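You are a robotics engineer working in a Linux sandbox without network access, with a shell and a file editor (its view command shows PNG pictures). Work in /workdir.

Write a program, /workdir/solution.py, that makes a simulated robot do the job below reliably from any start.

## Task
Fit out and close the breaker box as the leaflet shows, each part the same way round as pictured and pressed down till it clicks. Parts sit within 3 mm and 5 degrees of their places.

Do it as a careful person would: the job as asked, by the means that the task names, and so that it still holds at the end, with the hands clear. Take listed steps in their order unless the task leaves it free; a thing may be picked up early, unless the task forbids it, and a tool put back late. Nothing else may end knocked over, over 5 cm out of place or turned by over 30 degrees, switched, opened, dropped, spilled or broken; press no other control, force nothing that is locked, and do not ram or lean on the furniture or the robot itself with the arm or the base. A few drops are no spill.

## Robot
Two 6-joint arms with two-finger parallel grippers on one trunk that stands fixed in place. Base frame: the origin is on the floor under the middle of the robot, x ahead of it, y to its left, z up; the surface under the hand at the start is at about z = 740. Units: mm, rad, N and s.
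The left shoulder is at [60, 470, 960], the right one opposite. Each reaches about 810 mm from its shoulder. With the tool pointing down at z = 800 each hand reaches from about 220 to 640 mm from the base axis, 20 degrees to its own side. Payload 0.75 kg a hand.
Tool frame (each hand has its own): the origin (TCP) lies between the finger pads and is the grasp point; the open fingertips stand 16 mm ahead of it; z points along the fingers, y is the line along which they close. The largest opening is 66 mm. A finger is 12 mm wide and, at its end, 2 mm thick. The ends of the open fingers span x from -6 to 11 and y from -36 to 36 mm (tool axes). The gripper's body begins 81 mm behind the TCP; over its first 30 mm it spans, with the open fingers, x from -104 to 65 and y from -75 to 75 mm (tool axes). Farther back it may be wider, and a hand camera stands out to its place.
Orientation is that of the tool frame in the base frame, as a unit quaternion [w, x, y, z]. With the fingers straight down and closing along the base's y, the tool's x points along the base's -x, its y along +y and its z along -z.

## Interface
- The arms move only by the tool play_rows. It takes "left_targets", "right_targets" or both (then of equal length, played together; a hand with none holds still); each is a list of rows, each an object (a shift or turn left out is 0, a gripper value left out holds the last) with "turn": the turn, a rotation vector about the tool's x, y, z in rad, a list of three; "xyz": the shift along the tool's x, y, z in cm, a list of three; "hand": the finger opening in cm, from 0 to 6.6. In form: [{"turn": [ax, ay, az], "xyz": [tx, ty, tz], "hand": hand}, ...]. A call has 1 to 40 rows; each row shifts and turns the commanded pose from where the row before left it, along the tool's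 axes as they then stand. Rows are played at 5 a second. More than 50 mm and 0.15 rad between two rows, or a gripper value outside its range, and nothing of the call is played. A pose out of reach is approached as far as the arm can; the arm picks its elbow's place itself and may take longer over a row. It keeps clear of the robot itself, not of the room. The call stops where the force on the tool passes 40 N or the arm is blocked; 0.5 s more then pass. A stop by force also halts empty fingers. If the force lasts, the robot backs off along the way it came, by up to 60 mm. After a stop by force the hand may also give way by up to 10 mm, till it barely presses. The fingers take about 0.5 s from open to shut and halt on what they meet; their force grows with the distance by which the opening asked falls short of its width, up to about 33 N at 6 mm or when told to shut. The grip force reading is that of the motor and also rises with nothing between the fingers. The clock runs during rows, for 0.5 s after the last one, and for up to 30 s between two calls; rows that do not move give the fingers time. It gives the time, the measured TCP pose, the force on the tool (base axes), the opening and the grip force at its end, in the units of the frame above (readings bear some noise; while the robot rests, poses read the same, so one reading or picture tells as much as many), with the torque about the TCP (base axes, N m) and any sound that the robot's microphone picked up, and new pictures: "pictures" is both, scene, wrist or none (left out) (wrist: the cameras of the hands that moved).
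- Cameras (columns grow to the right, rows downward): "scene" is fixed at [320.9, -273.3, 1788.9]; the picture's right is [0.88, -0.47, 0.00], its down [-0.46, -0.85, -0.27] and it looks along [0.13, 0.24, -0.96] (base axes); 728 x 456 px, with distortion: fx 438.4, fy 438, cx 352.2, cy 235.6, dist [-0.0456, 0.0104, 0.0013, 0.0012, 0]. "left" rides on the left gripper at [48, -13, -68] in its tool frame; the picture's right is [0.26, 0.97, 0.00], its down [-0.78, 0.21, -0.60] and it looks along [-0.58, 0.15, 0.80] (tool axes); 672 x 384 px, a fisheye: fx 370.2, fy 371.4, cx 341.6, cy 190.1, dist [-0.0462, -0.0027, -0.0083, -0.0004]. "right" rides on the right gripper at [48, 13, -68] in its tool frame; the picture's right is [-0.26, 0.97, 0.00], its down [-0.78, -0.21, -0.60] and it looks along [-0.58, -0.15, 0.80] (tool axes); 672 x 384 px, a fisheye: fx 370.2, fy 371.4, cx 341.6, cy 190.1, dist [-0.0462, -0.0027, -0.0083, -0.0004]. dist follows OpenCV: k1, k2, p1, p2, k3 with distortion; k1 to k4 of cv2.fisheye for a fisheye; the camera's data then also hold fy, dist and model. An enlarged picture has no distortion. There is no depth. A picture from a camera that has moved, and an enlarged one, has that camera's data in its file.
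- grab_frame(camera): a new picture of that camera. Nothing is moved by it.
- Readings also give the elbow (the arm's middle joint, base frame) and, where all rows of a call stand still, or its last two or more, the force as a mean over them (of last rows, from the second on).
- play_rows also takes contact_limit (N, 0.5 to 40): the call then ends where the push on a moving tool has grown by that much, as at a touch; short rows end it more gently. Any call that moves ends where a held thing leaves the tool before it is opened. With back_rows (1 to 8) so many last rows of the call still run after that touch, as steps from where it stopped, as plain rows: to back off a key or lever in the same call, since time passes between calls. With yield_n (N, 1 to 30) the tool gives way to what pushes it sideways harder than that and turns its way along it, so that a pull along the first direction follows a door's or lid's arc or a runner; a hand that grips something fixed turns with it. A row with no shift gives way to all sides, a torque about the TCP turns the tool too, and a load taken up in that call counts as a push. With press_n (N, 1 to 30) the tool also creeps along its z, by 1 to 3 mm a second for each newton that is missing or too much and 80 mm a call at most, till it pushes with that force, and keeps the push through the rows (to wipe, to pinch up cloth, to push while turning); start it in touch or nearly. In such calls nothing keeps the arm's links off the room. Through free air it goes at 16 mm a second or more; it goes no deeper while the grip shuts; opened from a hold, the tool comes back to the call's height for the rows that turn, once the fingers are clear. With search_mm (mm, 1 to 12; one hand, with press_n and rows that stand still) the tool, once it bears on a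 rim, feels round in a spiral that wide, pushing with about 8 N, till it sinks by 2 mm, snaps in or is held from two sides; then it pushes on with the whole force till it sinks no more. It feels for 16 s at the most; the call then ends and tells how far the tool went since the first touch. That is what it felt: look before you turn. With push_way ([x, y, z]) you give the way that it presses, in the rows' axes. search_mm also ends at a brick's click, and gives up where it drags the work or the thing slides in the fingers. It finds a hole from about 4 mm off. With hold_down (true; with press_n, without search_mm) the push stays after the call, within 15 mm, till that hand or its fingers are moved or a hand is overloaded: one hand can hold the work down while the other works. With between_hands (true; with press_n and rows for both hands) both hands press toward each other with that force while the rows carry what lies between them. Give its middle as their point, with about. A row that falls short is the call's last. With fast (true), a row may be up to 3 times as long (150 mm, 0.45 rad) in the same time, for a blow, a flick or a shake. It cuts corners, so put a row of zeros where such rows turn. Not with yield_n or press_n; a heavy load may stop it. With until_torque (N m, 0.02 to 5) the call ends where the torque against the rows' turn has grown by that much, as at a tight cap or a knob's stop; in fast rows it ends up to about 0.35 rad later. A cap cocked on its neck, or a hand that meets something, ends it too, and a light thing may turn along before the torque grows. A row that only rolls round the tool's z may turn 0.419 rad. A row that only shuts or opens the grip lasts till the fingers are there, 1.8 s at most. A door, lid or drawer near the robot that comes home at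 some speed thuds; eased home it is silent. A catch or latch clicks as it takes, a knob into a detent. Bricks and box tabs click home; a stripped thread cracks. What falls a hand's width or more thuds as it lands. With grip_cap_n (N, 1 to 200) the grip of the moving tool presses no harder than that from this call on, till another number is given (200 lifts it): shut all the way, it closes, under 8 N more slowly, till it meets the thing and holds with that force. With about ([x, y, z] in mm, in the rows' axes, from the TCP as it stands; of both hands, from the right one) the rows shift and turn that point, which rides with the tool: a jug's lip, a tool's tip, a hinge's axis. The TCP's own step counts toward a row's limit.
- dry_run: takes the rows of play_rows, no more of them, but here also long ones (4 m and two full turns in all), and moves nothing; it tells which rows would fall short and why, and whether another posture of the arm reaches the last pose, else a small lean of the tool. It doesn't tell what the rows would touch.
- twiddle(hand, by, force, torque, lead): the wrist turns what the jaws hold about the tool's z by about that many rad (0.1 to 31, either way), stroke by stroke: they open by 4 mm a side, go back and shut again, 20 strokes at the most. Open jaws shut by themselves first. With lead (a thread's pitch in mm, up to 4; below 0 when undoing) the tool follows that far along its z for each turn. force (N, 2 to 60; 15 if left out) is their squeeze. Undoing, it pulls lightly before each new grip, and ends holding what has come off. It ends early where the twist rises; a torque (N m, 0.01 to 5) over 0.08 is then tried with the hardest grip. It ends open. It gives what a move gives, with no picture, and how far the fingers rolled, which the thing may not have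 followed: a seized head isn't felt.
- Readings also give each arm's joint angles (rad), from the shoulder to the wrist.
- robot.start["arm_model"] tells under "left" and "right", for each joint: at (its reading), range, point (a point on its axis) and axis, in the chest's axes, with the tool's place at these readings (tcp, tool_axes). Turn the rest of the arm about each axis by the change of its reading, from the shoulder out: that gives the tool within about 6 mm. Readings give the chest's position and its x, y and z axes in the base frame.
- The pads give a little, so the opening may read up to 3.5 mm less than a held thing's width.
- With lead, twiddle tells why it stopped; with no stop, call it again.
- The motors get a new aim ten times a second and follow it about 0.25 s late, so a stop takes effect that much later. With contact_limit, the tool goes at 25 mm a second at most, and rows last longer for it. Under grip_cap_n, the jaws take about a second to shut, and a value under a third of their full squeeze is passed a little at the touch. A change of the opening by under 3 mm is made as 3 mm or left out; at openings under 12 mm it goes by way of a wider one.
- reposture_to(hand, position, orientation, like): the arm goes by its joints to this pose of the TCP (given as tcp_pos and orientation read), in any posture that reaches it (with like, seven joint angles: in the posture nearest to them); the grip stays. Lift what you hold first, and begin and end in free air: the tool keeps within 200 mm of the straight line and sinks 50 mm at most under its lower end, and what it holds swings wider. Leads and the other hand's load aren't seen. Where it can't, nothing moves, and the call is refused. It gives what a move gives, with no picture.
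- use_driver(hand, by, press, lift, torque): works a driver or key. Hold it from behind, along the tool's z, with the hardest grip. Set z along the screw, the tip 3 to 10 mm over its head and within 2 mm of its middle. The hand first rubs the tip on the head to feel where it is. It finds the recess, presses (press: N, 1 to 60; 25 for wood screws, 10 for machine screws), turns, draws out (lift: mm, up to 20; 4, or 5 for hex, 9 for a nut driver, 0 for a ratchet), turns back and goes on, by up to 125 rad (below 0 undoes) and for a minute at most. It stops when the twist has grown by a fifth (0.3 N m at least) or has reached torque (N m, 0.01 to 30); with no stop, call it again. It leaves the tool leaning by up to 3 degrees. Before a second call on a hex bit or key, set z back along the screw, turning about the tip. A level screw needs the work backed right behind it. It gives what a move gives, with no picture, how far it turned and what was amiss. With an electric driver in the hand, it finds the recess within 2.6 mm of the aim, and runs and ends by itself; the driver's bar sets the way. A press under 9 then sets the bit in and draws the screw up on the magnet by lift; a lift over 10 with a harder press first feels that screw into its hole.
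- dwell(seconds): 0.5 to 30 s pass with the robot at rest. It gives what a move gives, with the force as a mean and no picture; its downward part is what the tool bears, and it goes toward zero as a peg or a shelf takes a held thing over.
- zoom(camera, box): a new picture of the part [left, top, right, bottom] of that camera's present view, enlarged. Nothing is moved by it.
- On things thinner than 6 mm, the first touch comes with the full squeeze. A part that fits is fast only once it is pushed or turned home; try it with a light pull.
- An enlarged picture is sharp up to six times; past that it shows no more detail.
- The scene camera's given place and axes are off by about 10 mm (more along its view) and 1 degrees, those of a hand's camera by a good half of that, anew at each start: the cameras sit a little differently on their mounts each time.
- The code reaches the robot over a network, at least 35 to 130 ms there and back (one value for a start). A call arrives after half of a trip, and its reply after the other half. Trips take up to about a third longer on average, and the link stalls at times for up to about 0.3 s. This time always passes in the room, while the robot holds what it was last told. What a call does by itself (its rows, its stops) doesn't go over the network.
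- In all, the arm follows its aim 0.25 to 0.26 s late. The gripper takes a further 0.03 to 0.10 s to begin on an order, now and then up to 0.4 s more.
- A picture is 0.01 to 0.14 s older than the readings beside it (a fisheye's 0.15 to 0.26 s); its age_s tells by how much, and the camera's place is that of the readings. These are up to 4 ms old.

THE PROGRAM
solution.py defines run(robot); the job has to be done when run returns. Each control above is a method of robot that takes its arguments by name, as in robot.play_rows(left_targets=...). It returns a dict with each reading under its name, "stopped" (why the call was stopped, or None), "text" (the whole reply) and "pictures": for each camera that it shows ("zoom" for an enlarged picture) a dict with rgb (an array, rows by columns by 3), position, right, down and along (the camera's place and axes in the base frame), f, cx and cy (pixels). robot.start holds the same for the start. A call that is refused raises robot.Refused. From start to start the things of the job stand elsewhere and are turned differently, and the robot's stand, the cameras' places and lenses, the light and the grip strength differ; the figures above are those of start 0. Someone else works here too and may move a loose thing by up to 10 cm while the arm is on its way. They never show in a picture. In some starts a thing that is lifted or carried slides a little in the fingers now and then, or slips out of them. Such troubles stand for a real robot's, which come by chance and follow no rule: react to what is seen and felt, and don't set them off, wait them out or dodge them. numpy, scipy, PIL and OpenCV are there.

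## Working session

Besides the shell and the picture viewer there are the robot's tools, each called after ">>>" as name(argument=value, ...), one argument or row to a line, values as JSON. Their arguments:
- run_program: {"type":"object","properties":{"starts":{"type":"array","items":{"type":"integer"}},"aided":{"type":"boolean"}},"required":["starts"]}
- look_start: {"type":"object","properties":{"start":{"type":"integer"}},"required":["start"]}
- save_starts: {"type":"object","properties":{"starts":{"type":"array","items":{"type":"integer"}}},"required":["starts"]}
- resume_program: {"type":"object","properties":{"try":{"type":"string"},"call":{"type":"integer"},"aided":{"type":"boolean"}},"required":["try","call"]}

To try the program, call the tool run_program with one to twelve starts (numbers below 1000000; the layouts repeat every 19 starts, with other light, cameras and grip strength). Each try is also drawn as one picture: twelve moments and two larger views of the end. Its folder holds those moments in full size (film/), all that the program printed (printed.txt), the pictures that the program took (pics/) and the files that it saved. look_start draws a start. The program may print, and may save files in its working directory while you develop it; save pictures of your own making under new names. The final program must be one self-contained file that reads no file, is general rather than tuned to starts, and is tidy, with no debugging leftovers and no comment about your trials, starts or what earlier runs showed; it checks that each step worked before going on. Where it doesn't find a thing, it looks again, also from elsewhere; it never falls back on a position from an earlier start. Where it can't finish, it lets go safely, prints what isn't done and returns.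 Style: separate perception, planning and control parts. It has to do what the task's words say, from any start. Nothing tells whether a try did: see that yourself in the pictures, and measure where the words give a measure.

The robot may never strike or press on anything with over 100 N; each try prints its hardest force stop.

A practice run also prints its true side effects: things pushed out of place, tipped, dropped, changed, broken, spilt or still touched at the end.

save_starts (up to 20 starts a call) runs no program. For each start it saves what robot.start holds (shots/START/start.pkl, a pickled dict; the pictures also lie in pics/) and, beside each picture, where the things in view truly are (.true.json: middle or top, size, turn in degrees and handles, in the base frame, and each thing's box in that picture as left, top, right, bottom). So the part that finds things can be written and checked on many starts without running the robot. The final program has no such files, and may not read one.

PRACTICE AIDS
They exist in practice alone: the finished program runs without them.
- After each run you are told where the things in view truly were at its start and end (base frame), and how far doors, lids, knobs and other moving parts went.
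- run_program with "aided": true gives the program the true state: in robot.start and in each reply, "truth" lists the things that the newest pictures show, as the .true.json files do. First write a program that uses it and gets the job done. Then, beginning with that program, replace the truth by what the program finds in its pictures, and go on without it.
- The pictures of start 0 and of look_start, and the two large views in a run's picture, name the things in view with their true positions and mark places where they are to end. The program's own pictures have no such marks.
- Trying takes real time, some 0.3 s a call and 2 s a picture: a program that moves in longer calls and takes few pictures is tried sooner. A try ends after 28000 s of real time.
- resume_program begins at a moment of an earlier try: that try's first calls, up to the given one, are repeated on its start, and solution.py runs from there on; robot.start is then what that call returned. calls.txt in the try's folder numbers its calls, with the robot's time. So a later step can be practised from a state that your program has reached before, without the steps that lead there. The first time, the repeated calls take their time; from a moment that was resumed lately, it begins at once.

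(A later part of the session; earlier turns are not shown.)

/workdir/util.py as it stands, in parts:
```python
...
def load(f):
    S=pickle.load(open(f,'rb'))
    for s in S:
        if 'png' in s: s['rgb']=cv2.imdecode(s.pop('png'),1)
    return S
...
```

>>> save_starts(
  starts=[1119,1120,1121,1122,1123,1124,1125,1126,1127,1128,1129,1130,1131,1132,1133,1134,1135,1136,1137,1138],
)

```text
shots/1119: start.pkl, pics/000_scene.true.json, pics/000_right.true.json, pics/000_left.true.json
shots/1120: start.pkl, pics/000_scene.true.json, pics/000_right.true.json, pics/000_left.true.json
shots/1121: start.pkl, pics/000_scene.true.json, pics/000_right.true.json, pics/000_left.true.json
shots/1122: start.pkl, pics/000_scene.true.json, pics/000_right.true.json, pics/000_left.true.json
shots/1123: start.pkl, pics/000_scene.true.json, pics/000_right.true.json, pics/000_left.true.json
shots/1124: start.pkl, pics/000_scene.true.json, pics/000_right.true.json, pics/000_left.true.json
shots/1125: start.pkl, pics/000_scene.true.json, pics/000_right.true.json, pics/000_left.true.json
shots/1126: start.pkl, pics/000_scene.true.json, pics/000_right.true.json, pics/000_left.true.json
shots/1127: start.pkl, pics/000_scene.true.json, pics/000_right.true.json, pics/000_left.true.json
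shots/1128: start.pkl, pics/000_scene.true.json, pics/000_right.true.json, pics/000_left.true.json
shots/1129: start.pkl, pics/000_scene.true.json, pics/000_right.true.json, pics/000_left.true.json
shots/1130: start.pkl, pics/000_scene.true.json, pics/000_right.true.json, pics/000_left.true.json
shots/1131: start.pkl, pics/000_scene.true.json, pics/000_right.true.json, pics/000_left.true.json
shots/1132: start.pkl, pics/000_scene.true.json, pics/000_right.true.json, pics/000_left.true.json
shots/1133: start.pkl, pics/000_scene.true.json, pics/000_right.true.json, pics/000_left.true.json
shots/1134: start.pkl, pics/000_scene.true.json, pics/000_right.true.json, pics/000_left.true.json
shots/1135: start.pkl, pics/000_scene.true.json, pics/000_right.true.json, pics/000_left.true.json
shots/1136: start.pkl, pics/000_scene.true.json, pics/000_right.true.json, pics/000_left.true.json
shots/1137: start.pkl, pics/000_scene.true.json, pics/000_right.true.json, pics/000_left.true.json
shots/1138: start.pkl, pics/000_scene.true.json, pics/000_right.true.json, pics/000_left.true.json
```

>>> save_starts(
  starts=[1139,1140,1141,1142,1143,1144,1145,1146,1147,1148,1149,1150,1151,1152,1153,1154,1155,1156,1157,1158],
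)

```text
shots/1139: start.pkl, pics/000_scene.true.json, pics/000_right.true.json, pics/000_left.true.json
shots/1140: start.pkl, pics/000_scene.true.json, pics/000_right.true.json, pics/000_left.true.json
shots/1141: start.pkl, pics/000_scene.true.json, pics/000_right.true.json, pics/000_left.true.json
shots/1142: start.pkl, pics/000_scene.true.json, pics/000_right.true.json, pics/000_left.true.json
shots/1143: start.pkl, pics/000_scene.true.json, pics/000_right.true.json, pics/000_left.true.json
shots/1144: start.pkl, pics/000_scene.true.json, pics/000_right.true.json, pics/000_left.true.json
shots/1145: start.pkl, pics/000_scene.true.json, pics/000_right.true.json, pics/000_left.true.json
shots/1146: start.pkl, pics/000_scene.true.json, pics/000_right.true.json, pics/000_left.true.json
shots/1147: start.pkl, pics/000_scene.true.json, pics/000_right.true.json, pics/000_left.true.json
shots/1148: start.pkl, pics/000_scene.true.json, pics/000_right.true.json, pics/000_left.true.json
shots/1149: start.pkl, pics/000_scene.true.json, pics/000_right.true.json, pics/000_left.true.json
shots/1150: start.pkl, pics/000_scene.true.json, pics/000_right.true.json, pics/000_left.true.json
shots/1151: start.pkl, pics/000_scene.true.json, pics/000_right.true.json, pics/000_left.true.json
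shots/1152: start.pkl, pics/000_scene.true.json, pics/000_right.true.json, pics/000_left.true.json
shots/1153: start.pkl, pics/000_scene.true.json, pics/000_right.true.json, pics/000_left.true.json
shots/1154: start.pkl, pics/000_scene.true.json, pics/000_right.true.json, pics/000_left.true.json
shots/1155: start.pkl, pics/000_scene.true.json, pics/000_right.true.json, pics/000_left.true.json
shots/1156: start.pkl, pics/000_scene.true.json, pics/000_right.true.json, pics/000_left.true.json
shots/1157: start.pkl, pics/000_scene.true.json, pics/000_right.true.json, pics/000_left.true.json
shots/1158: start.pkl, pics/000_scene.true.json, pics/000_right.true.json, pics/000_left.true.json
```

>>> save_starts(
  starts=[1159,1160,1161,1162,1163,1164,1165,1166,1167,1168,1169,1170,1171,1172,1173,1174,1175,1176,1177,1178],
)

```text
shots/1159: start.pkl, pics/000_scene.true.json, pics/000_right.true.json, pics/000_left.true.json
shots/1160: start.pkl, pics/000_scene.true.json, pics/000_right.true.json, pics/000_left.true.json
shots/1161: start.pkl, pics/000_scene.true.json, pics/000_right.true.json, pics/000_left.true.json
shots/1162: start.pkl, pics/000_scene.true.json, pics/000_right.true.json, pics/000_left.true.json
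shots/1163: start.pkl, pics/000_scene.true.json, pics/000_right.true.json, pics/000_left.true.json
shots/1164: start.pkl, pics/000_scene.true.json, pics/000_right.true.json, pics/000_left.true.json
shots/1165: start.pkl, pics/000_scene.true.json, pics/000_right.true.json, pics/000_left.true.json
shots/1166: start.pkl, pics/000_scene.true.json, pics/000_right.true.json, pics/000_left.true.json
shots/1167: start.pkl, pics/000_scene.true.json, pics/000_right.true.json, pics/000_left.true.json
shots/1168: start.pkl, pics/000_scene.true.json, pics/000_right.true.json, pics/000_left.true.json
shots/1169: start.pkl, pics/000_scene.true.json, pics/000_right.true.json, pics/000_left.true.json
shots/1170: start.pkl, pics/000_scene.true.json, pics/000_right.true.json, pics/000_left.true.json
shots/1171: start.pkl, pics/000_scene.true.json, pics/000_right.true.json, pics/000_left.true.json
shots/1172: start.pkl, pics/000_scene.true.json, pics/000_right.true.json, pics/000_left.true.json
shots/1173: start.pkl, pics/000_scene.true.json, pics/000_right.true.json, pics/000_left.true.json
shots/1174: start.pkl, pics/000_scene.true.json, pics/000_right.true.json, pics/000_left.true.json
shots/1175: start.pkl, pics/000_scene.true.json, pics/000_right.true.json, pics/000_left.true.json
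shots/1176: start.pkl, pics/000_scene.true.json, pics/000_right.true.json, pics/000_left.true.json
shots/1177: start.pkl, pics/000_scene.true.json, pics/000_right.true.json, pics/000_left.true.json
shots/1178: start.pkl, pics/000_scene.true.json, pics/000_right.true.json, pics/000_left.true.json
```

```bash
cd /workdir && cat > tmp/cams.py <<'E'
import glob,pickle,numpy as np
seen={}
for f in glob.glob('shots/*/start.pkl'):
    s=pickle.load(open(f,'rb')); p=s['pictures']['scene']; seen[int(f.split('/')[1])]=(np.round(p['position']).astype(int).tolist(),round(p['f']))
for k in sorted(seen,key=lambda k:seen[k][0][1]):
    x,y,z=seen[k][0]
    if abs(y)>430 or x<0 or z<1700: print(k,'L%d'%(k%19),*seen[k][0],seen[k][1])
print(len(seen))
E
python3 - < tmp/cams.py
```

```text
1097 L14 88 -1438 1724 603
159 L7 -434 -1015 2050 603
1078 L14 -50 -821 1775 603
1161 L2 132 -773 1398 511
1044 L18 249 -538 1639 420
1098 L15 237 -515 1677 413
1131 L10 173 -505 1633 478
1003 L15 104 -460 1673 438
1120 L18 -24 -296 2071 603
1116 L14 -14 -261 2071 603
1086 L3 -74 -22 2070 603
1066 L2 -23 135 2093 603
1146 L6 -74 315 2070 603
1178 L0 168 438 1646 473
1022 L15 81 488 1633 501
1002 L14 -46 527 1928 603
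1139 L18 120 716 1912 603
1141 L1 52 790 1838 603
1106 L4 52 809 1913 603
1070 L6 238 834 1351 517
1108 L6 -59 865 1777 603
1060 L15 -44 872 2274 603
1027 L1 134 992 1655 603
7 L7 -46 1009 2086 603
1144 L4 186 1072 1683 603
199
```

```bash
cd /workdir && cp bak/final031.py solution.py && ls && wc -l src/*.py && diff -r src bak/src031 && echo same
```

```text
armfit.py
armfit0.py
armfit1.py
ba.py
ba2.py
bak
base0.py
dev.py
ed.py
exp0.py
fake.py
fitfric.py
jl.py
lg.sh
lib.py
mk.sh
mkdev.sh
mkexp.sh
mkfinal.py
mont.py
old
pic.sh
pics
rp.py
runs
shots
solution.py
src
start0
t1.py
t10.py
t2.py
t3.py
t4.py
t7.py
t8.py
t9.py
tmp
util.py
   102 src/a_geometry.py
   313 src/b_models.py
   128 src/c_kinematics.py
   342 src/d_vision.py
   279 src/e_search.py
   285 src/f_scene.py
   440 src/g_plan.py
   267 src/h_arm.py
   316 src/i_skills.py
   193 src/j_job.py
  2665 total
same
```

```bash
cd /workdir && cat src/h_arm.py src/c_kinematics.py
```

```text
# ======================================================================================
# Control: one arm
# ======================================================================================

class Setback(Exception):
    """A step did not go as planned."""


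class Stopped(Setback):
    """A move was cut short."""


class Empty(Setback):
    """The fingers shut on nothing."""


class Arm:
    """Moves an arm by its joints, allowing for their friction and give."""

    GIVE = np.array([4.0, 3.0, 4.0, 20.0, 15.0, 30.0]) / 1000  # rad per N m
    FRICTION = np.array([[-2.4, -4, -7.3, -1, -3.5, -2], [2.2, 2.8, 6.5, 3.5, 2.5, 2.5]]) / 1000
    SAG = np.array([[0, -66, -29, -150, -80, 0], [0, -16, -30, -150, -70, 0]]) / 1000  # rad per m of lever
    JITTER = np.array([0.6, 2, 3.5, 1.5, 1.5, 4]) / 1000

    def __init__(self, robot, name):
        start = robot.start
        self.robot, self.name = robot, name
        self.side = 1 if name == 'left' else -1
        self.chain = Chain(start['arm_model'][name])
        w, x, y, z = start[name + '_orientation']
        tool = pose(start[name + '_tcp_pos'], Rotation.from_quat([x, y, z, w]).as_matrix())
        self.shoulder = pose(start['chest position'] + self.chain.shoulder)
        self.model = Calibration(self.chain, self.shoulder, inv(tool) @ camera_pose(start['pictures'][name]))
        self.hand = Frame(pose())
        self.camera = Camera(self.model.mount, self.hand)
        self.fingers = [Frame(pose(), self.hand, finger_solids(side)) for side in (-1, 1)]
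        self.links = [Frame(pose(), self.hand, gripper_solids())] + [
            Frame(pose(), None, [box(50, 50, (-60, 340), OTHER, traced=False)]) for _ in range(2)]
        self.learnt_lag, self.trim = np.zeros((2, 2, 6))
        self.correction = (np.zeros(6), np.zeros(6))
        self.clicks, self.pops, self.load = 0, [], None
        self.read(start)
        self.aim = self.home = self.q

    def stand_aside(self):
        """Takes the arm out of the scene camera's way, to the place where it rests from then on."""
        if self.side * self.robot.start['pictures']['scene']['position'][1] < 700:
            tool = leaning_tool([200, 700 * self.side, 1000], 50 * self.side, 0, 0)
        else:
            tool = leaning_tool([100, 220 * self.side, 1000], -80 * self.side, 0, 0)
        self.aim = self.home = self.chain.solve(inv(self.shoulder) @ tool)[0]
        self.sync()

    def anchor(self, robot_pose):
        self.model = Calibration(self.chain, robot_pose @ self.shoulder, self.model.mount)
        self.place_frames()

    @property
    def tool(self):
        return self.hand.local

    @property
    def at_rest(self):
        return abs(self.q - self.home).max() < 0.1

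    def local_error(self, q):
        """What the last picture showed beyond the calibration; it fades as the arm moves on."""
        where, step = self.correction
        return step * np.exp(-((q - where) ** 2).sum() / 0.2 ** 2)

    def place_frames(self):
        self.hand.local = nudged(self.model.forward(self.q), self.local_error(self.q))
        self.camera.local = self.model.mount
        for side, finger in zip((-1, 1), self.fingers):
            finger.local = pose(Y * side * self.opening / 2)
        _, points, axes = self.model.frames(self.q)
        for link, start, end in zip(self.links[1:], points[1:], points[2:]):
            along = unit(end - start)
            link.local = pose(start, np.c_[np.cross(axes[1], along), axes[1], along])

    def read(self, reply):
        self.q = np.array(reply[self.name + '_joint angles'])[Chain.USED]
        self.opening = reply[self.name + '_gripper_width']
        self.force = np.array(reply.get(self.name + '_mean force', reply[self.name + '_contact_force']))
        self.place_frames()

    def heed(self, reply):
        """Takes in the reply to a move; the parts that click home are counted, less those that pop out again."""
        self.read(reply)
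        sounds = str(reply.get('heard'))
        self.clicks += sounds.count('snap') - sounds.count('pop')
        self.pops += [apply(self.tool, TIP)] * sounds.count('pop')
        if reply['stopped'] or 'now the measured' in reply['text']:
            self.aim = self.q
            raise Stopped(f"the {self.name} arm was stopped: {reply['stopped']}")

    def joints_for(self, tool):
        q = self.model.solve(tool)[0]
        return self.model.solve(nudged(tool, -self.local_error(q)))[0]

    def jacobian(self, q, point):
        """Motion of a point of the tool (mm) and turn of the tool, for each joint's turn."""
        tool, points, axes = self.model.frames(q)
        return np.c_[np.cross(axes, apply(tool, point) - points), axes].T

    def lags(self, q):
        """How far the aim leads each joint that turns back (first row) or forth (second row)."""
        tool, points, axes = self.chain.frames(q)
        levers = np.cross(points[3] + 60 * tool[:3, 2] - points, axes)[:, 2] / 1000
        return self.FRICTION + self.SAG * levers + self.learnt_lag + self.trim

    def sync(self):
        """Tells the robot the aim outright, since a sum of many rows drifts."""
        tool = self.shoulder @ self.chain.frames(self.aim)[0]
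        orientation = np.roll(Rotation.from_matrix(tool[:3, :3]).as_quat(), 1)
        self.heed(self.robot.reposture_to(hand=self.name, position=tool[:3, 3].tolist(), orientation=orientation.tolist(),
                                          like=np.insert(self.aim, 2, 0).tolist()))

    def send(self, aims, opening=None, still=0):
        """Plays a list of joint aims, one to a row where they lie near enough together."""
        rows, last = [], self.chain.frames(self.aim)[0]
        for aim in aims:
            tool = self.chain.frames(aim)[0]
            shift, turn = apart(last, tool)
            count = int(max(shift / 48, turn / 0.145)) + 1
            way = [between(last, tool, i / count) for i in range(count + 1)]
            rows += [{'xyz': list(step[:3] / 10), 'turn': list(step[3:])} for step in map(difference, way, way[1:])]
            self.aim, last = aim, tool
        rows += [{'xyz': [0, 0, 0]} for _ in range(still)]
        if opening is not None:
            rows[0]['hand'] = float(np.clip(opening, 0, 66)) / 10
        for first in range(0, len(rows), 40):
            self.heed(self.robot.play_rows(**{self.name + '_targets': rows[first:first + 40]}))

    def follow(self, path, opening=None, still=0, push=None):
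        """Leads the joints through the path and tells which way each went last.

        A joint that is to stand still is aimed well within its friction.  push adds a force: (vector, point of the tool).
        """
        aims, last, heading = [], self.q, np.zeros(6)
        low, high = self.lags(self.q)
        margin = np.minimum((high - low) / 2, 0.009)
        idle = np.clip(self.aim - self.q, low + margin, high - margin)
        for q in path:
            moves = abs(q - last) > 0.0008
            heading, last = np.where(moves, np.sign(q - last), heading), np.where(moves, q, last)
            aims.append(q + np.select([heading < 0, heading > 0], list(self.lags(q)), idle))
            if push is not None:
                aims[-1] += self.GIVE * (push[0] @ self.jacobian(q, push[1])[:3]) / 1000
        self.send(aims, opening, still)
        return np.array([heading < 0, heading > 0])

    def follow_freely(self, path, opening=None, still=0):
        """Follows a path in free air, and learns from where the joints come to rest."""
        before, way = self.q, np.array([[-1], [1]])
        went = self.follow(path, opening, still)
        excess, moved = np.clip(self.aim - self.q - self.lags(self.q), -0.006, 0.006), abs(self.q - before) > 0.002
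        self.learnt_lag += 0.08 * went * moved * (excess + self.trim)
        self.trim = np.clip(np.where(moved, 0.3 * (self.trim + went * excess),
                                     self.trim + 0.7 * went * way * np.maximum(way * excess, 0)), -0.009, 0.009)

    def swing(self, waypoints, opening=None, pace=35):
        """Travels through joint waypoints in free air, easing in and out; pace is in mm a row."""
        path = []
        for a, b in zip([self.q] + list(waypoints), waypoints):
            count = int(max(abs(b - a) * [700, 700, 450, 300, 300, 280]) / pace * 1.3) + 1
            path += [a + (b - a) * (1 - np.cos(np.pi * (i + 1) / count)) / 2 for i in range(count)]
        self.trim *= 0
        self.follow(path, opening, still=1)

    def line(self, goal, pace):
        shift, turn = apart(self.tool, goal)
        count = int(max(shift, 200 * turn) / pace) + 1
        return [self.joints_for(between(self.tool, goal, (i + 1) / count)) for i in range(count)]

    def glide(self, goal, pace=10, opening=None):
        self.trim *= 0
        self.follow(self.line(goal, pace), opening)

    def step_to(self, goal, point, within=(0.8, 0.8, 1.5)):
        """Joint angles that bring a point of the tool near its goal; a joint turns only if that is worth its jitter."""
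        scale = np.r_[within, [0.018 * min(within)] * 3]
        error = np.r_[-self.miss(goal, point), rotvec(goal @ inv(self.tool))] / scale
        used = np.array(list(itertools.product((0, 1), repeat=6)))[:, None]
        slopes = used * self.jacobian(self.q, point) / scale[:, None]
        across = slopes.transpose(0, 2, 1)
        steps = np.linalg.solve(across @ slopes + np.eye(6) / 0.04 ** 2, across @ error[:, None])
        costs = (((slopes @ steps)[..., 0] - error) ** 2).sum(1) + ((slopes * self.JITTER) ** 2).sum((1, 2))
        return self.q + steps[costs.argmin(), :, 0]

    def miss(self, goal, point):
        return apply(self.tool, point) - apply(goal, point)

    def settle(self, goal, point, within=(0.8, 0.8, 1.5), tries=12):
        """Corrects in free air till the point of the tool is where the goal has it."""
        for _ in range(tries):
            if (abs(self.miss(goal, point)) < within).all() and apart(self.tool, goal)[1] < 2 * DEG:
                break
            self.follow_freely([self.step_to(goal, point, np.minimum(within, (1, 1, 2)))])

    def lower(self, goal, point, beyond):
        """Goes down to a pose and a little beyond, in short steps, till something holds the tool up."""
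        start = self.miss(goal, point)[2]
        for height in np.linspace(start, -beyond, int(max(start + beyond, 0) / 3) + 2)[1:]:
            if self.miss(goal, point)[2] > height + 1:
                self.follow([self.step_to(shifted(goal, height * Z), point)])
            trace('  lower', height, self.miss(goal, point), self.force)
            if self.miss(goal, point)[2] > height + 4.5:
                break

    def work_in(self, goal, point):
        """Lowers the load into a seat, circling under a light push where it catches.  Returns whether it went in."""
        self.lower(goal, point, 2)
        for radius, force in ((0, 6), (1.5, 6), (2.5, 7), (3.5, 8), (1.5, 10), (3, 11)):
            height = self.miss(goal, point)[2]
            if height < (3.2 if radius else 2):
                break
            offsets = [radius * rot(Z * a)[0] for a in np.arange(9 if radius else 0) * np.pi / 4] + [0 * X]
            self.follow([self.joints_for(shifted(goal, o + (height - 1) * Z)) for o in offsets], push=(-force * Z, point))
            trace('  wiggle', radius, self.miss(goal, point), self.force, self.opening)
            if 4 < self.miss(goal, point)[2] < height - 2:
                self.lower(goal, point, 2)
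        return self.miss(goal, point)[2] < 4

    def slide(self, goal, point):
        """Moves a load that rests on something sideways till it is over its goal."""
        for _ in range(3):
            self.follow([self.step_to(shifted(goal, self.miss(goal, point)[2] * Z), point, (0.8, 0.5, 1))])
            trace('  slide', self.miss(goal, point), self.force)
            if abs(self.miss(goal, point)[1]) < 0.8:
                break

    def press(self, goal, point, hardest, clicks):
        """Presses down harder and harder till the count of clicks has passed the given one."""
        for force in np.linspace(10, hardest, round((hardest - 10) / 4) + 1):
            if self.clicks > clicks:
                break
            q = self.step_to(shifted(goal, self.miss(goal, point)[2] * Z), point)
            q[1] = max(q[1], self.q[1]) + 0.002
            try:
                self.follow([q], push=(-force * Z, point), still=1)
            except Stopped:
                break
            trace('  press', force, self.miss(goal, point), self.force, self.opening)
        self.relax()

    def haul(self, goals):
        """Drags what the fingers hold through some poses, pushing as hard as that takes."""
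        push = np.zeros(3)
        for goal in goals:
            for _ in range(6):
                try:
                    self.follow(self.line(goal, 2.5), push=(push, TIP))
                except Stopped:
                    push = np.zeros(3)
                trace('  haul', push, self.miss(goal, TIP), self.force, self.opening)
                if np.linalg.norm(self.miss(goal, TIP)) < 2:
                    break
                push = np.clip(push - np.clip(0.6 * self.miss(goal, TIP), -4, 4), -15, 15)

    def relax(self):
        self.send([self.q + self.lags(self.q).mean(0)])

    def grip(self, opening):
        self.send([self.aim], opening, still=3)


# ======================================================================================
# Kinematics
# ======================================================================================

class Chain:
    """An arm as built: waist, shoulder, elbow and a spherical wrist, with the shoulder as origin."""

    USED = [0, 1, 3, 4, 5, 6]

    def __init__(self, model):
        at, points, axes, self.limits = (np.array(model[key])[self.USED]
                                         for key in ('at', 'point', 'axis', 'range'))
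        self.shoulder = points[1]
        upper, fore = points[2] - points[1], points[4] - points[2]
        self.upper, self.fore = np.linalg.norm(upper), np.linalg.norm(fore)
        self.hand = np.linalg.norm(model['tcp'] - points[4])
        self.sign = np.sign(axes[0][2])
        ahead = np.array([np.cos(at[0]), self.sign * np.sin(at[0]), 0])
        self.crank = np.arctan2(upper @ ahead, upper[2]) - at[1]

    def frames(self, q):
        """Tool pose, and a point on and the direction of each joint's axis."""
        waist = rot(Z * self.sign * q[0])
        side = waist[:, 1]
        elbow = self.upper * (waist @ rot(Y * (q[1] + self.crank)))[:, 2]
        fore = waist @ rot(Y * (q[1] + q[2])) @ rot(Z * self.sign * q[3])
        wrist = elbow + self.fore * fore[:, 2]
        tool = fore @ rot(Y * q[4]) @ rot(Z * self.sign * q[5])
        points = np.array([0 * elbow, 0 * elbow, elbow, wrist, wrist, wrist])
        axes = np.array([self.sign * Z, side, side, self.sign * fore[:, 2], fore[:, 1],
                         self.sign * tool[:, 2]])
        return pose(wrist + self.hand * tool[:, 2], tool), points, axes

    def solve(self, tools):
        """Joint angles (elbow up, wrist bent down) and wrist distances for an array of poses."""
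        turn = tools[..., :3, :3]
        wrist = tools[..., :3, 3] - self.hand * turn[..., 2]
        reach = np.linalg.norm(wrist, axis=-1)
        bearing = np.arctan2(wrist[..., 1], wrist[..., 0])
        bend = np.arccos(np.clip((reach ** 2 - self.upper ** 2 - self.fore ** 2)
                                 / (2 * self.upper * self.fore), -1, 1))
        lean = (np.arccos(wrist[..., 2] / reach)
                - np.arctan2(self.fore * np.sin(bend), self.upper + self.fore * np.cos(bend)))
        c, s, cp, sp = np.cos(bearing), np.sin(bearing), np.cos(lean + bend), np.sin(lean + bend)
        fore = np.stack([np.stack([c * cp, s * cp, -sp], -1), np.stack([-s, c, 0 * c], -1),
                         np.stack([c * sp, s * sp, cp], -1)], -2)
        rest = fore @ turn
        q = np.stack([self.sign * bearing, lean - self.crank, bend + self.crank,
                      self.sign * np.arctan2(rest[..., 1, 2], rest[..., 0, 2]),
                      np.arccos(np.clip(rest[..., 2, 2], -1, 1)),
                      self.sign * np.arctan2(rest[..., 2, 1], -rest[..., 2, 0])], -1)
        return q, reach


class Calibration:
    """An arm as it truly is: its shoulder's pose, its joints' offsets and its camera's mount.

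    All three are fitted to the camera poses that the pictures have given so far.
    """

    JOINT_NOISE = np.array([0.6, 0.6, 0.6, 1.5, 1.5, 1.5]) / 1000
    PRIOR = block_diag(spread((25, 25, 15), (0.25, 0.25, 1.0)),
                       np.diag([0.005, 0.012, 0.012, 0.05, 0.04, 0.06]) ** 2, spread((5, 5, 9), 0.5))

    def __init__(self, chain, shoulder, mount):
        self.chain, self.nominal = chain, (shoulder, mount)
        self.shoulder, self.offsets, self.mount = shoulder, np.zeros(6), mount
        self.covariance = self.PRIOR
        self.sightings, self.mounts = [], []

    def frames(self, q):
        tool, points, axes = self.chain.frames(q + self.offsets)
        return self.shoulder @ tool, apply(self.shoulder, points), axes @ self.shoulder[:3, :3].T

    def forward(self, q):
        return self.frames(q)[0]

    def solve(self, tools):
        q, reach = self.chain.solve(inv(self.shoulder) @ tools)
        return q - self.offsets, reach

    def linearised(self, q):
        """The camera's pose, its slope in the fitted values, and the scatter that they leave."""
        tool, points, axes = self.frames(q)
        camera = tool @ self.mount
        turn = camera[:3, :3]
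        joints = np.c_[np.cross(axes, camera[:3, 3] - points) @ turn, axes @ turn].T
        slope = np.c_[adjoint(inv(camera) @ self.shoulder), joints, np.eye(6)]
        return camera, slope, joints * self.JOINT_NOISE ** 2 @ joints.T + spread(0.3, 0.1)

    def doubt(self, q):
        """Covariance of the tool's pose, as far as it shows in the hand's pictures."""
        _, slope, noise = self.linearised(q)
        carry = adjoint(self.mount)
        return carry @ (slope @ self.covariance @ slope.T + noise) @ carry.T

    def add_sighting(self, q, tool, information):
        carry = adjoint(inv(self.mount))
        doubt = carry @ np.linalg.inv(information + np.linalg.inv(spread(50, 20))) @ carry.T
        self.sightings.append((q, tool @ self.mount, np.linalg.inv(4 * doubt + self.linearised(q)[2])))
        del self.sightings[8:-32]
        self.fit()

    def add_mount(self, mount, information):
        doubt = np.linalg.inv(information + np.linalg.inv(spread(50, 20)))
        self.mounts.append((mount, np.linalg.inv(9 * doubt + spread(0.3, 0.1))))
        self.fit()

    def fit(self):
        stiffness = np.linalg.inv(self.PRIOR)
        for _ in range(4 if len(self.sightings) < 10 else 1):
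            pull = np.r_[difference(self.shoulder, self.nominal[0]), -self.offsets,
                         difference(self.mount, self.nominal[1])]
            terms = [(np.eye(18)[12:], difference(self.mount, m), w) for m, w in self.mounts]
            for q, seen, weight in self.sightings:
                camera, slope, _ = self.linearised(q)
                terms.append((slope, difference(camera, seen), weight))
            step, trust = np.zeros(18), np.ones(len(terms))
            for _ in range(3):
                self.covariance = np.linalg.inv(
                    stiffness + sum(t * s.T @ w @ s for t, (s, _, w) in zip(trust, terms)))
                step = self.covariance @ (stiffness @ pull
                                          + sum(t * s.T @ w @ r for t, (s, r, w) in zip(trust, terms)))
                trust = [1 / (1 + (r - s @ step) @ w @ (r - s @ step) / 15) for s, r, w in terms]
            self.shoulder, self.mount = nudged(self.shoulder, step[:6]), nudged(self.mount, step[12:])
            self.offsets = self.offsets + step[6:12]
```

```bash
cd /workdir && cat src/f_scene.py
```

```text
# ======================================================================================
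# Perception: the whole scene
# ======================================================================================

class Scene:
    """What lies where, as far as the cameras have shown it."""

    AREA = np.array([[-230, -540], [310, 500]])       # what the scene camera is asked to show
    WORKSPACE = np.array([[-230, -540], [310, 452]])  # beyond this the hands keep high, whatever it shows

    def __init__(self, robot):
        self.robot, self.lens = robot, robot.start['pictures']['scene']
        self.board = Frame(pose(), None, board_solids())
        self.base = Part(BASE, NEST)
        self.parts, self.arms, self.phantoms = [self.base], [], []
        self.camera = Camera(shifted(camera_pose(self.lens), [-520, 0, -748]), Frame(pose()))
        self.fixtures = Relief([self.board]).heights

    @property
    def robot_pose(self):
        return self.camera.world @ inv(camera_pose(self.lens))

    def loose(self, shape=None):
        return [p for p in self.parts if p.parent is None and (p.shape is shape if shape else p is not self.base)]

    def fitted(self):
        return [p for p in self.parts if p.parent is self.base]

    def part_in(self, place):
        return next((p for p in self.fitted() if np.linalg.norm(p.local[:3, 3] - place) < 5), None)

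    def bodies(self, without=None):
        things = [p for p in self.parts if without not in p.chain()]
        return [self.board] + things + [f for arm in self.arms for f in arm.fingers + arm.links]

    def relief(self, without=None):
        hands = {arm.hand for arm in self.arms} | {without}
        return Relief([p for p in self.parts if hands.isdisjoint(p.chain())], self.fixtures)

    def zoom(self, low, high):
        """A picture from the scene camera of a block of space; None if that lies outside its view."""
        lens, size = self.lens, np.array(self.lens['rgb'].shape[1::-1])
        points = apply(inv(self.camera.world), list(itertools.product(*zip(low, high))))
        matrix = np.array([[lens['f'], 0, lens['cx']], [0, lens.get('fy', lens['f']), lens['cy']], [0, 0, 1]])
        pixels = cv2.projectPoints(points, 0 * X, 0 * X, matrix, np.array(lens.get('dist', np.zeros(5))))[0][:, 0]
        first, last = np.clip([pixels.min(0), pixels.max(0)], 0, size)
        if (last - first).min() < 8:
            return None
        extent = np.maximum(last - first, size / 6)
        first = np.clip((first + last - extent) / 2, 0, size - extent)
        return self.robot.zoom(camera='scene', box=[int(v) for v in (*first, *(first + extent))])['pictures']['zoom']

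    def find_board(self):
        """Works out the scene camera's pose over the board."""
        origin, bodies = self.camera.parent, self.bodies()
        view = View(self.zoom((-260, -480, 0), (260, 480, 0)), self.camera)
        align(view, bodies, origin, spread((60, 60, 15), (1, 1, 2)))
        align(view, bodies, origin, spread(15, 1), 4)
        views = [View(self.zoom((-170, y - 150, 0), (170, y + 150, 0)), self.camera) for y in (-280, 0, 280)]
        refine(views, bodies, bodies, {origin: (origin.local, spread(15, 1.5))}, (12, 8, 8, 5, 3, 2, 2))
        return agreement(views, bodies, [self.board])[0]

    def find_base(self):
        """Looks from above whether the base has slid, and where to."""
        base, bodies, rng = self.base, self.bodies(), np.random.default_rng(0)
        view = View(self.zoom(base.middle - (130, 170, 0), base.middle + (130, 170, 0)), self.camera)
        traced, before = [base] + self.fitted(), base.local
        results = [(0.2, before)]
        top = next((p for p in traced if p.shape is COVER), base)
        evidence, seeds = Evidence(view, self.bodies(base)), before[None]
        for size in (1, 0.4, 0.15, 0.06):
            steps = rng.normal(size=(1000, 3)) * (30, 30, 8 * DEG) * size
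            poses = np.repeat(seeds, 1000 // len(seeds), 0) @ pose(steps * (X + Y), Rotation.from_rotvec(steps * Z).as_matrix())
            seeds = poses[np.argsort(-evidence.score(top.shape, poses @ inv(before) @ top.world, 1.5))[:10]]
        for base.local, tilt in ((before, 0.2), (seeds[0], 1)):
            leeway = base.leeway((4, 4, 1.5 * tilt), (tilt, tilt, 2))
            refine([view], bodies, traced, {base: (base.local, leeway)}, (12, 8, 8, 5, 3, 2))
            results.append((agreement([view], bodies, traced)[0] / (1 + tilt / 10), base.local))
        base.local = max(results, key=lambda r: r[0])[1]
        trace('  base?', *[r[0] for r in results[1:]], (base.local - before)[:3, 3], base, view)
        shift, turn = apart(before, base.local)
        if shift < 1.8 and turn < 1.2 * DEG:
            base.local = before

    def mosaic(self):
        """The table from the scene camera as if that looked straight down, a millimetre to a pixel."""
        (x0, y0), (x1, y1) = self.AREA
        x, y, height = self.camera.world[:3, 3]
        camera = Camera(pose([x, y, height], np.array([Y, X, -Z]).T))
        camera.tint = self.camera.tint
        rgb = np.zeros((x1 - x0, y1 - y0, 3), np.uint8)
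        for rows, columns in itertools.product(np.array_split(np.arange(x0, x1), 2), np.array_split(np.arange(y0, y1), 4)):
            tile = self.zoom((rows[0], columns[0], 0), (rows[-1], columns[-1], 0))
            if tile is not None:
                points = apply(inv(self.camera.world), rows[:, None, None] * X + columns[:, None] * Y)
                pixels = tile['f'] * points[..., :2] / points[..., 2:] + (tile['cx'], tile['cy'])
                rgb[np.ix_(rows - x0, columns - y0)] = sample(tile['rgb'], pixels)
        return View({'rgb': rgb, 'f': height, 'cx': y - y0, 'cy': x - x0}, camera)

    def missing(self, shape):
        return sum(s is shape for s, _ in LEAFLET) + (shape is BASE) - sum(p.shape is shape for p in self.parts)

    def discover(self, view):
        """Looks in a view for the parts that are not accounted for."""
        for shape in 2 * LARGEST_FIRST:
            for material in dict.fromkeys((shape.mark, shape.material)):
                if self.missing(shape):
                    self.parts += self.look_for(shape, material, view, self.missing(shape))

    def look_for(self, shape, material, view, count):
        heights, evidence, finds = self.relief().without_ridges(), Evidence(view, self.bodies(), 2), {}
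        ambiguous = any(self.missing(other) for other in LARGEST_FIRST if other is not shape and other.radius == shape.radius)
        guesses = [guess_poses(shape, material, evidence, heights, pixel)
                   for pixel in evidence.leads(shape, material, count + 3)] + guess_stands(shape, evidence)
        for score, seeds in sorted(guesses, key=lambda guess: -guess[0]):
            trace('lead', shape.name, seeds[0][:3, 3].round(), score)
            if score < 0.4 or sum(fit > 0.12 + 0.2 * score for fit in finds.values()) >= count:
                break
            part = Part(shape, seeds[0])
            part.close_up = self.zoom(part.middle - shape.radius, part.middle + shape.radius * (X + Y))
            views = [View(part.close_up, self.camera)] if part.close_up else []
            views += [view] if view.camera.parent or not views else []
            fit, mark = locate(part, views, self.bodies(), heights, seeds)
            fit *= near_board(part.middle) * (mark > 0.3 or not ambiguous)
            fit *= 0.5 if apply(part.world, shape.corners)[:, 2].min() > 30 and abs(part.middle[1]) > 130 else 1
            misled = 0 if view.camera.parent else sum(np.linalg.norm(part.middle - at) < 20 for at in self.phantoms)
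            part.local = max(part.local @ shape.twins, key=lambda placed: placed[2, 2])
            part.fit = fit  # DEV
            rivals = [other for other in finds if np.linalg.norm(other.middle - part.middle) < 0.6 * shape.radius]
            if fit > 0.17 and misled < 2 and all(fit / 2 ** misled > finds[other] for other in rivals):
                finds = {other: finds[other] for other in finds if other not in rivals} | {part: fit / 2 ** misled}
        return sorted(finds, key=finds.get, reverse=True)[:count]

    def strays(self, view):
        """The lying parts that a view does not show where they were."""
        bodies = self.bodies()
        evidence, result = Evidence(view, bodies, 2), []
        for part in self.loose():
            cells = cv2.erode(np.uint8(evidence.owners == bodies.index(part)), disc(0.8)) > 0
            cells &= cv2.dilate(np.uint8(evidence.materials == OTHER), disc(6)) == 0
            wrong = (evidence.explained[cells] < 0.15).sum() / (cells.sum() + 6)
            trace('    stray?', part.shape.name, cells.sum(), wrong) if wrong > 0.2 else 0
            if wrong > (0.25 if part.shape is COVER else 0.45):
                result.append(part)
        return result

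    def overview(self):
        return View(self.zoom((-200, -440, 0), (220, 420, 0)), self.camera)

    def confirm(self, part):
        """Fits a lying part to a new close-up.  Returns whether it may be there: one that is hidden may."""
        part.close_up = self.zoom(part.middle - part.shape.radius, part.middle + part.shape.radius * (X + Y))
        if part.close_up:
            view = View(part.close_up, self.camera)
            if Evidence(view, self.bodies(part)).support(part)[0] > 0.45:
                return self.relocate(part, [view])
        part.close_up = None
        return True

    def dismiss(self, part):
        """Forgets a part that proved not to be there, and notes the place so as not to be misled again."""
        self.parts.remove(part)
        self.phantoms.append(part.middle)

    def relocate(self, part, views):
        before, others = part.local, self.bodies(part)
        fit = locate(part, views, others, self.relief(part).without_ridges(), np.array([before] * 5))[0]
        found = fit > 0.13 and agreement(views[:1], others + [part], [part], 4)[0] > 0.2
        part.local = part.shape.nearest(part.local, before) if found else before
        return found

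    def survey(self, doubtful=()):
        """Finds the parts that are missing or have moved; the doubtful ones get a close look."""
        view = self.mosaic()
        for part in [p for p in self.loose() if p in doubtful] + [p for p in self.strays(view) if p not in doubtful]:
            if not self.confirm(part):
                self.parts.remove(part)
        self.discover(view)
        self.map_surroundings(view)
        trace('survey', view, *self.loose())
        return view  # DEV

    def map_surroundings(self, view):
        """Marks as tall whatever stands beside the board, all beyond the workspace, and the robot's stand."""
        evidence, places = Evidence(view, self.bodies(), 2), Relief.places()
        foreign = evidence.explained < 0.2
        foreign &= np.maximum(view.likeness(YELLOW, evidence.grid), view.likeness(PINE, evidence.grid)) <= view.likeness(
            WHITE, evidence.grid) + 0.1
        x, y = np.moveaxis(view.on_plane(evidence.grid, 0)[..., :2], -1, 0)
        foreign &= (x > -190) & ((x > 175) | (abs(y) > 425))
        _, labels, stats, _ = cv2.connectedComponentsWithStats(cv2.morphologyEx(np.uint8(foreign), cv2.MORPH_OPEN, disc(2)))
        foreign = np.uint8((labels > 0) & (stats[labels, cv2.CC_STAT_AREA] > 400))
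        foreign = sample(cv2.morphologyEx(foreign, cv2.MORPH_CLOSE, disc(10)), (places - self.AREA[0])[..., ::-1] / 2) > 0
        x = places[..., 0]
        foreign |= (x > -200) & ((places < self.WORKSPACE[0]) | (places > self.WORKSPACE[1])).any(-1)
        heights = np.where(foreign, 80 + 1.8 * np.maximum(x - 200, 0), -8)
        stand = apply(self.robot_pose, [210, 0, 845])
        heights[x < stand[0]] = stand[2]
        self.fixtures = Relief([self.board], np.float32(heights)).heights


def find_fingers(arm, view):
    """Tells the arm's model how its camera sits on its mount, if the outlines of both fingers can be fitted."""
    model, results = arm.model, []
    offsets = sorted(itertools.product((0, -1, 1), (0, -1, 1), range(-3, 4)), key=np.linalg.norm)
    for start in [model.mount] + list(model.nominal[1] @ pose(np.multiply(offsets, (7, 7, 9)))):
        arm.camera.local = start
        information = refine([view], arm.fingers, arm.fingers, {arm.camera: (start, spread((7, 7, 12), 0.7))},
                             (40, 30, 20, 12, 8, 5, 3, 2) if results else (5, 3, 2, 2))
        results.append((min(agreement([view], arm.fingers, [f])[0] for f in arm.fingers), arm.camera.local, information))
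        if results[-1][0] > 0.33:
            break
    fit, mount, information = max(results, key=lambda r: r[0])
    trace('fingers', arm.name, fit, len(results), difference(model.nominal[1], mount)[:3])
    if fit > 0.24:
        model.add_mount(mount, information)
    arm.place_frames()


def glance(scene, arm, base_doubt=1):
    """A view from the hand's camera, by which the arm's model and the base's pose are corrected."""
    picture = scene.robot.zoom(camera=arm.name, box=[75, 0, 615, 200])['pictures']['zoom']
    view, model, base = View(picture, arm.camera, arm.links), arm.model, scene.base
    if len(model.mounts) < 3 and not arm.load:
        find_fingers(arm, view)
    bodies, doubt = scene.bodies(), model.doubt(arm.q)
    traced = [scene.board, base] + [p for p in scene.fitted() if p.shape.material == WHITE]
    priors = {arm.hand: (arm.tool, 2 * doubt),
              base: (base.local, base_doubt ** 2 * base.leeway((0.8, 0.8, 0.15), (0.1, 0.15, 0.4)))}
    if np.trace(doubt[:3, :3]) + 150 ** 2 * np.trace(doubt[3:, 3:]) > 5 ** 2:
        align(view, bodies, arm.hand, doubt)
    information = refine([view], bodies, traced, priors, (12 * base_doubt, 12, 8, 5, 3, 2))
    fit, count = agreement([view], bodies, traced)
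    trace('glance', arm.name, fit, count, (arm.tool - priors[arm.hand][0])[:3, 3], 'base', base.local[:3, 3], rotvec(base.local) / DEG)
    if fit > 0.2 and count > 40:
        shared = information[:6, 6:] @ np.linalg.solve(information[6:, 6:] + np.linalg.inv(priors[base][1]), information[6:, :6])
        model.add_sighting(arm.q, arm.tool, information[:6, :6] - shared)
        arm.correction = (arm.q, difference(model.forward(arm.q), arm.camera.world @ inv(model.mount)))
    else:
        base.local = priors[base][0]
    arm.place_frames()
    return view


def check_way_round(scene, part, view):
    """Turns the busbar, whose sides look much alike, end for end if the views so far speak for that."""
    bodies, fits = scene.bodies(), []
    ways = part.local @ BUSBAR_WAYS
    for way in ways:
        fits.append(0)
        for start in way @ pose(np.outer((-1.6, 0, 1.6), X)):
            part.local = start
            refine([view], bodies, [part], {part: (start, part.leeway((1.5, 1.5, 1), 3))}, (12, 8, 5, 3, 2), 4)
            fits[-1] = max(fits[-1], agreement([view], bodies, [part], 4)[0])
    margin = part.margin + fits[0] - fits[1]
    trace('  way round', *fits, margin)
    part.local, part.margin = ways[int(margin < 0)], abs(margin)
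    if margin < 0:
        part.gripped = part.local


def refit_held(scene, part, view):
    """Finds how a part sits between the fingers, where it can swing and slide, downward above all."""
    others, shape, hand, results = scene.bodies(part), part.shape, part.parent.world, []
    evidence, rng = Evidence(view, others, 5), np.random.default_rng(0)
    seeds = sunk = pose(np.outer((0, -10, -20, -30), hand[2, :3])) @ part.gripped
    for size in (1, 0.5, 0.25, 0.12):
        steps = rng.normal(size=(800 // len(seeds), len(seeds), 3)) * (6, 22 * DEG, 6) * size
        swings = Rotation.from_rotvec((steps * Y).reshape(-1, 3)).as_matrix().reshape(*steps.shape, 3)
        poses = (pose(TIP + steps * (X + Z), swings) @ pose(-TIP) @ seeds).reshape(-1, 4, 4)
        seeds = poses[np.argsort(-evidence.score(shape, hand @ poses, 1.5))[:10]]
    for start, play in [(part.gripped, 0.6), (seeds[0], 1.5)] + [(placed, 3) for placed in sunk]:
        carry, part.local = adjoint(inv(start) @ pose(TIP)), start
        leeway = carry @ spread((play, 0.4, play), (1, 2 + play, 1)) @ carry.T
        refine([view], others + [part], [part], {part: (start, leeway)}, (12, 8, 5, 3, 2) if play < 2 else (24, 16, 8, 5, 3, 2))
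        slide = hand[:3, :3] @ (apply(start, shape.middle) - apply(part.gripped, shape.middle))
        oddness = np.linalg.norm(slide / (25, 25, 25 if slide[2] > 0 else 70)) + apart(start, part.gripped)[1]
        if not results or within_solids(apply_all(inv(part.local)[None], TIP[None]), shape.solids, 4).any():
            results.append((agreement([view], others + [part], [part])[0] / (1 + oddness), part.local))
    trace('  held', *[r[0] for r in results], '|', *[apart(part.gripped, r[1])[0] for r in results])
    (fit, part.local), (best_fit, best) = results[0], max(results, key=lambda r: r[0])
    if best_fit > 1.25 * fit + 0.03:
        part.local = part.gripped = best
```

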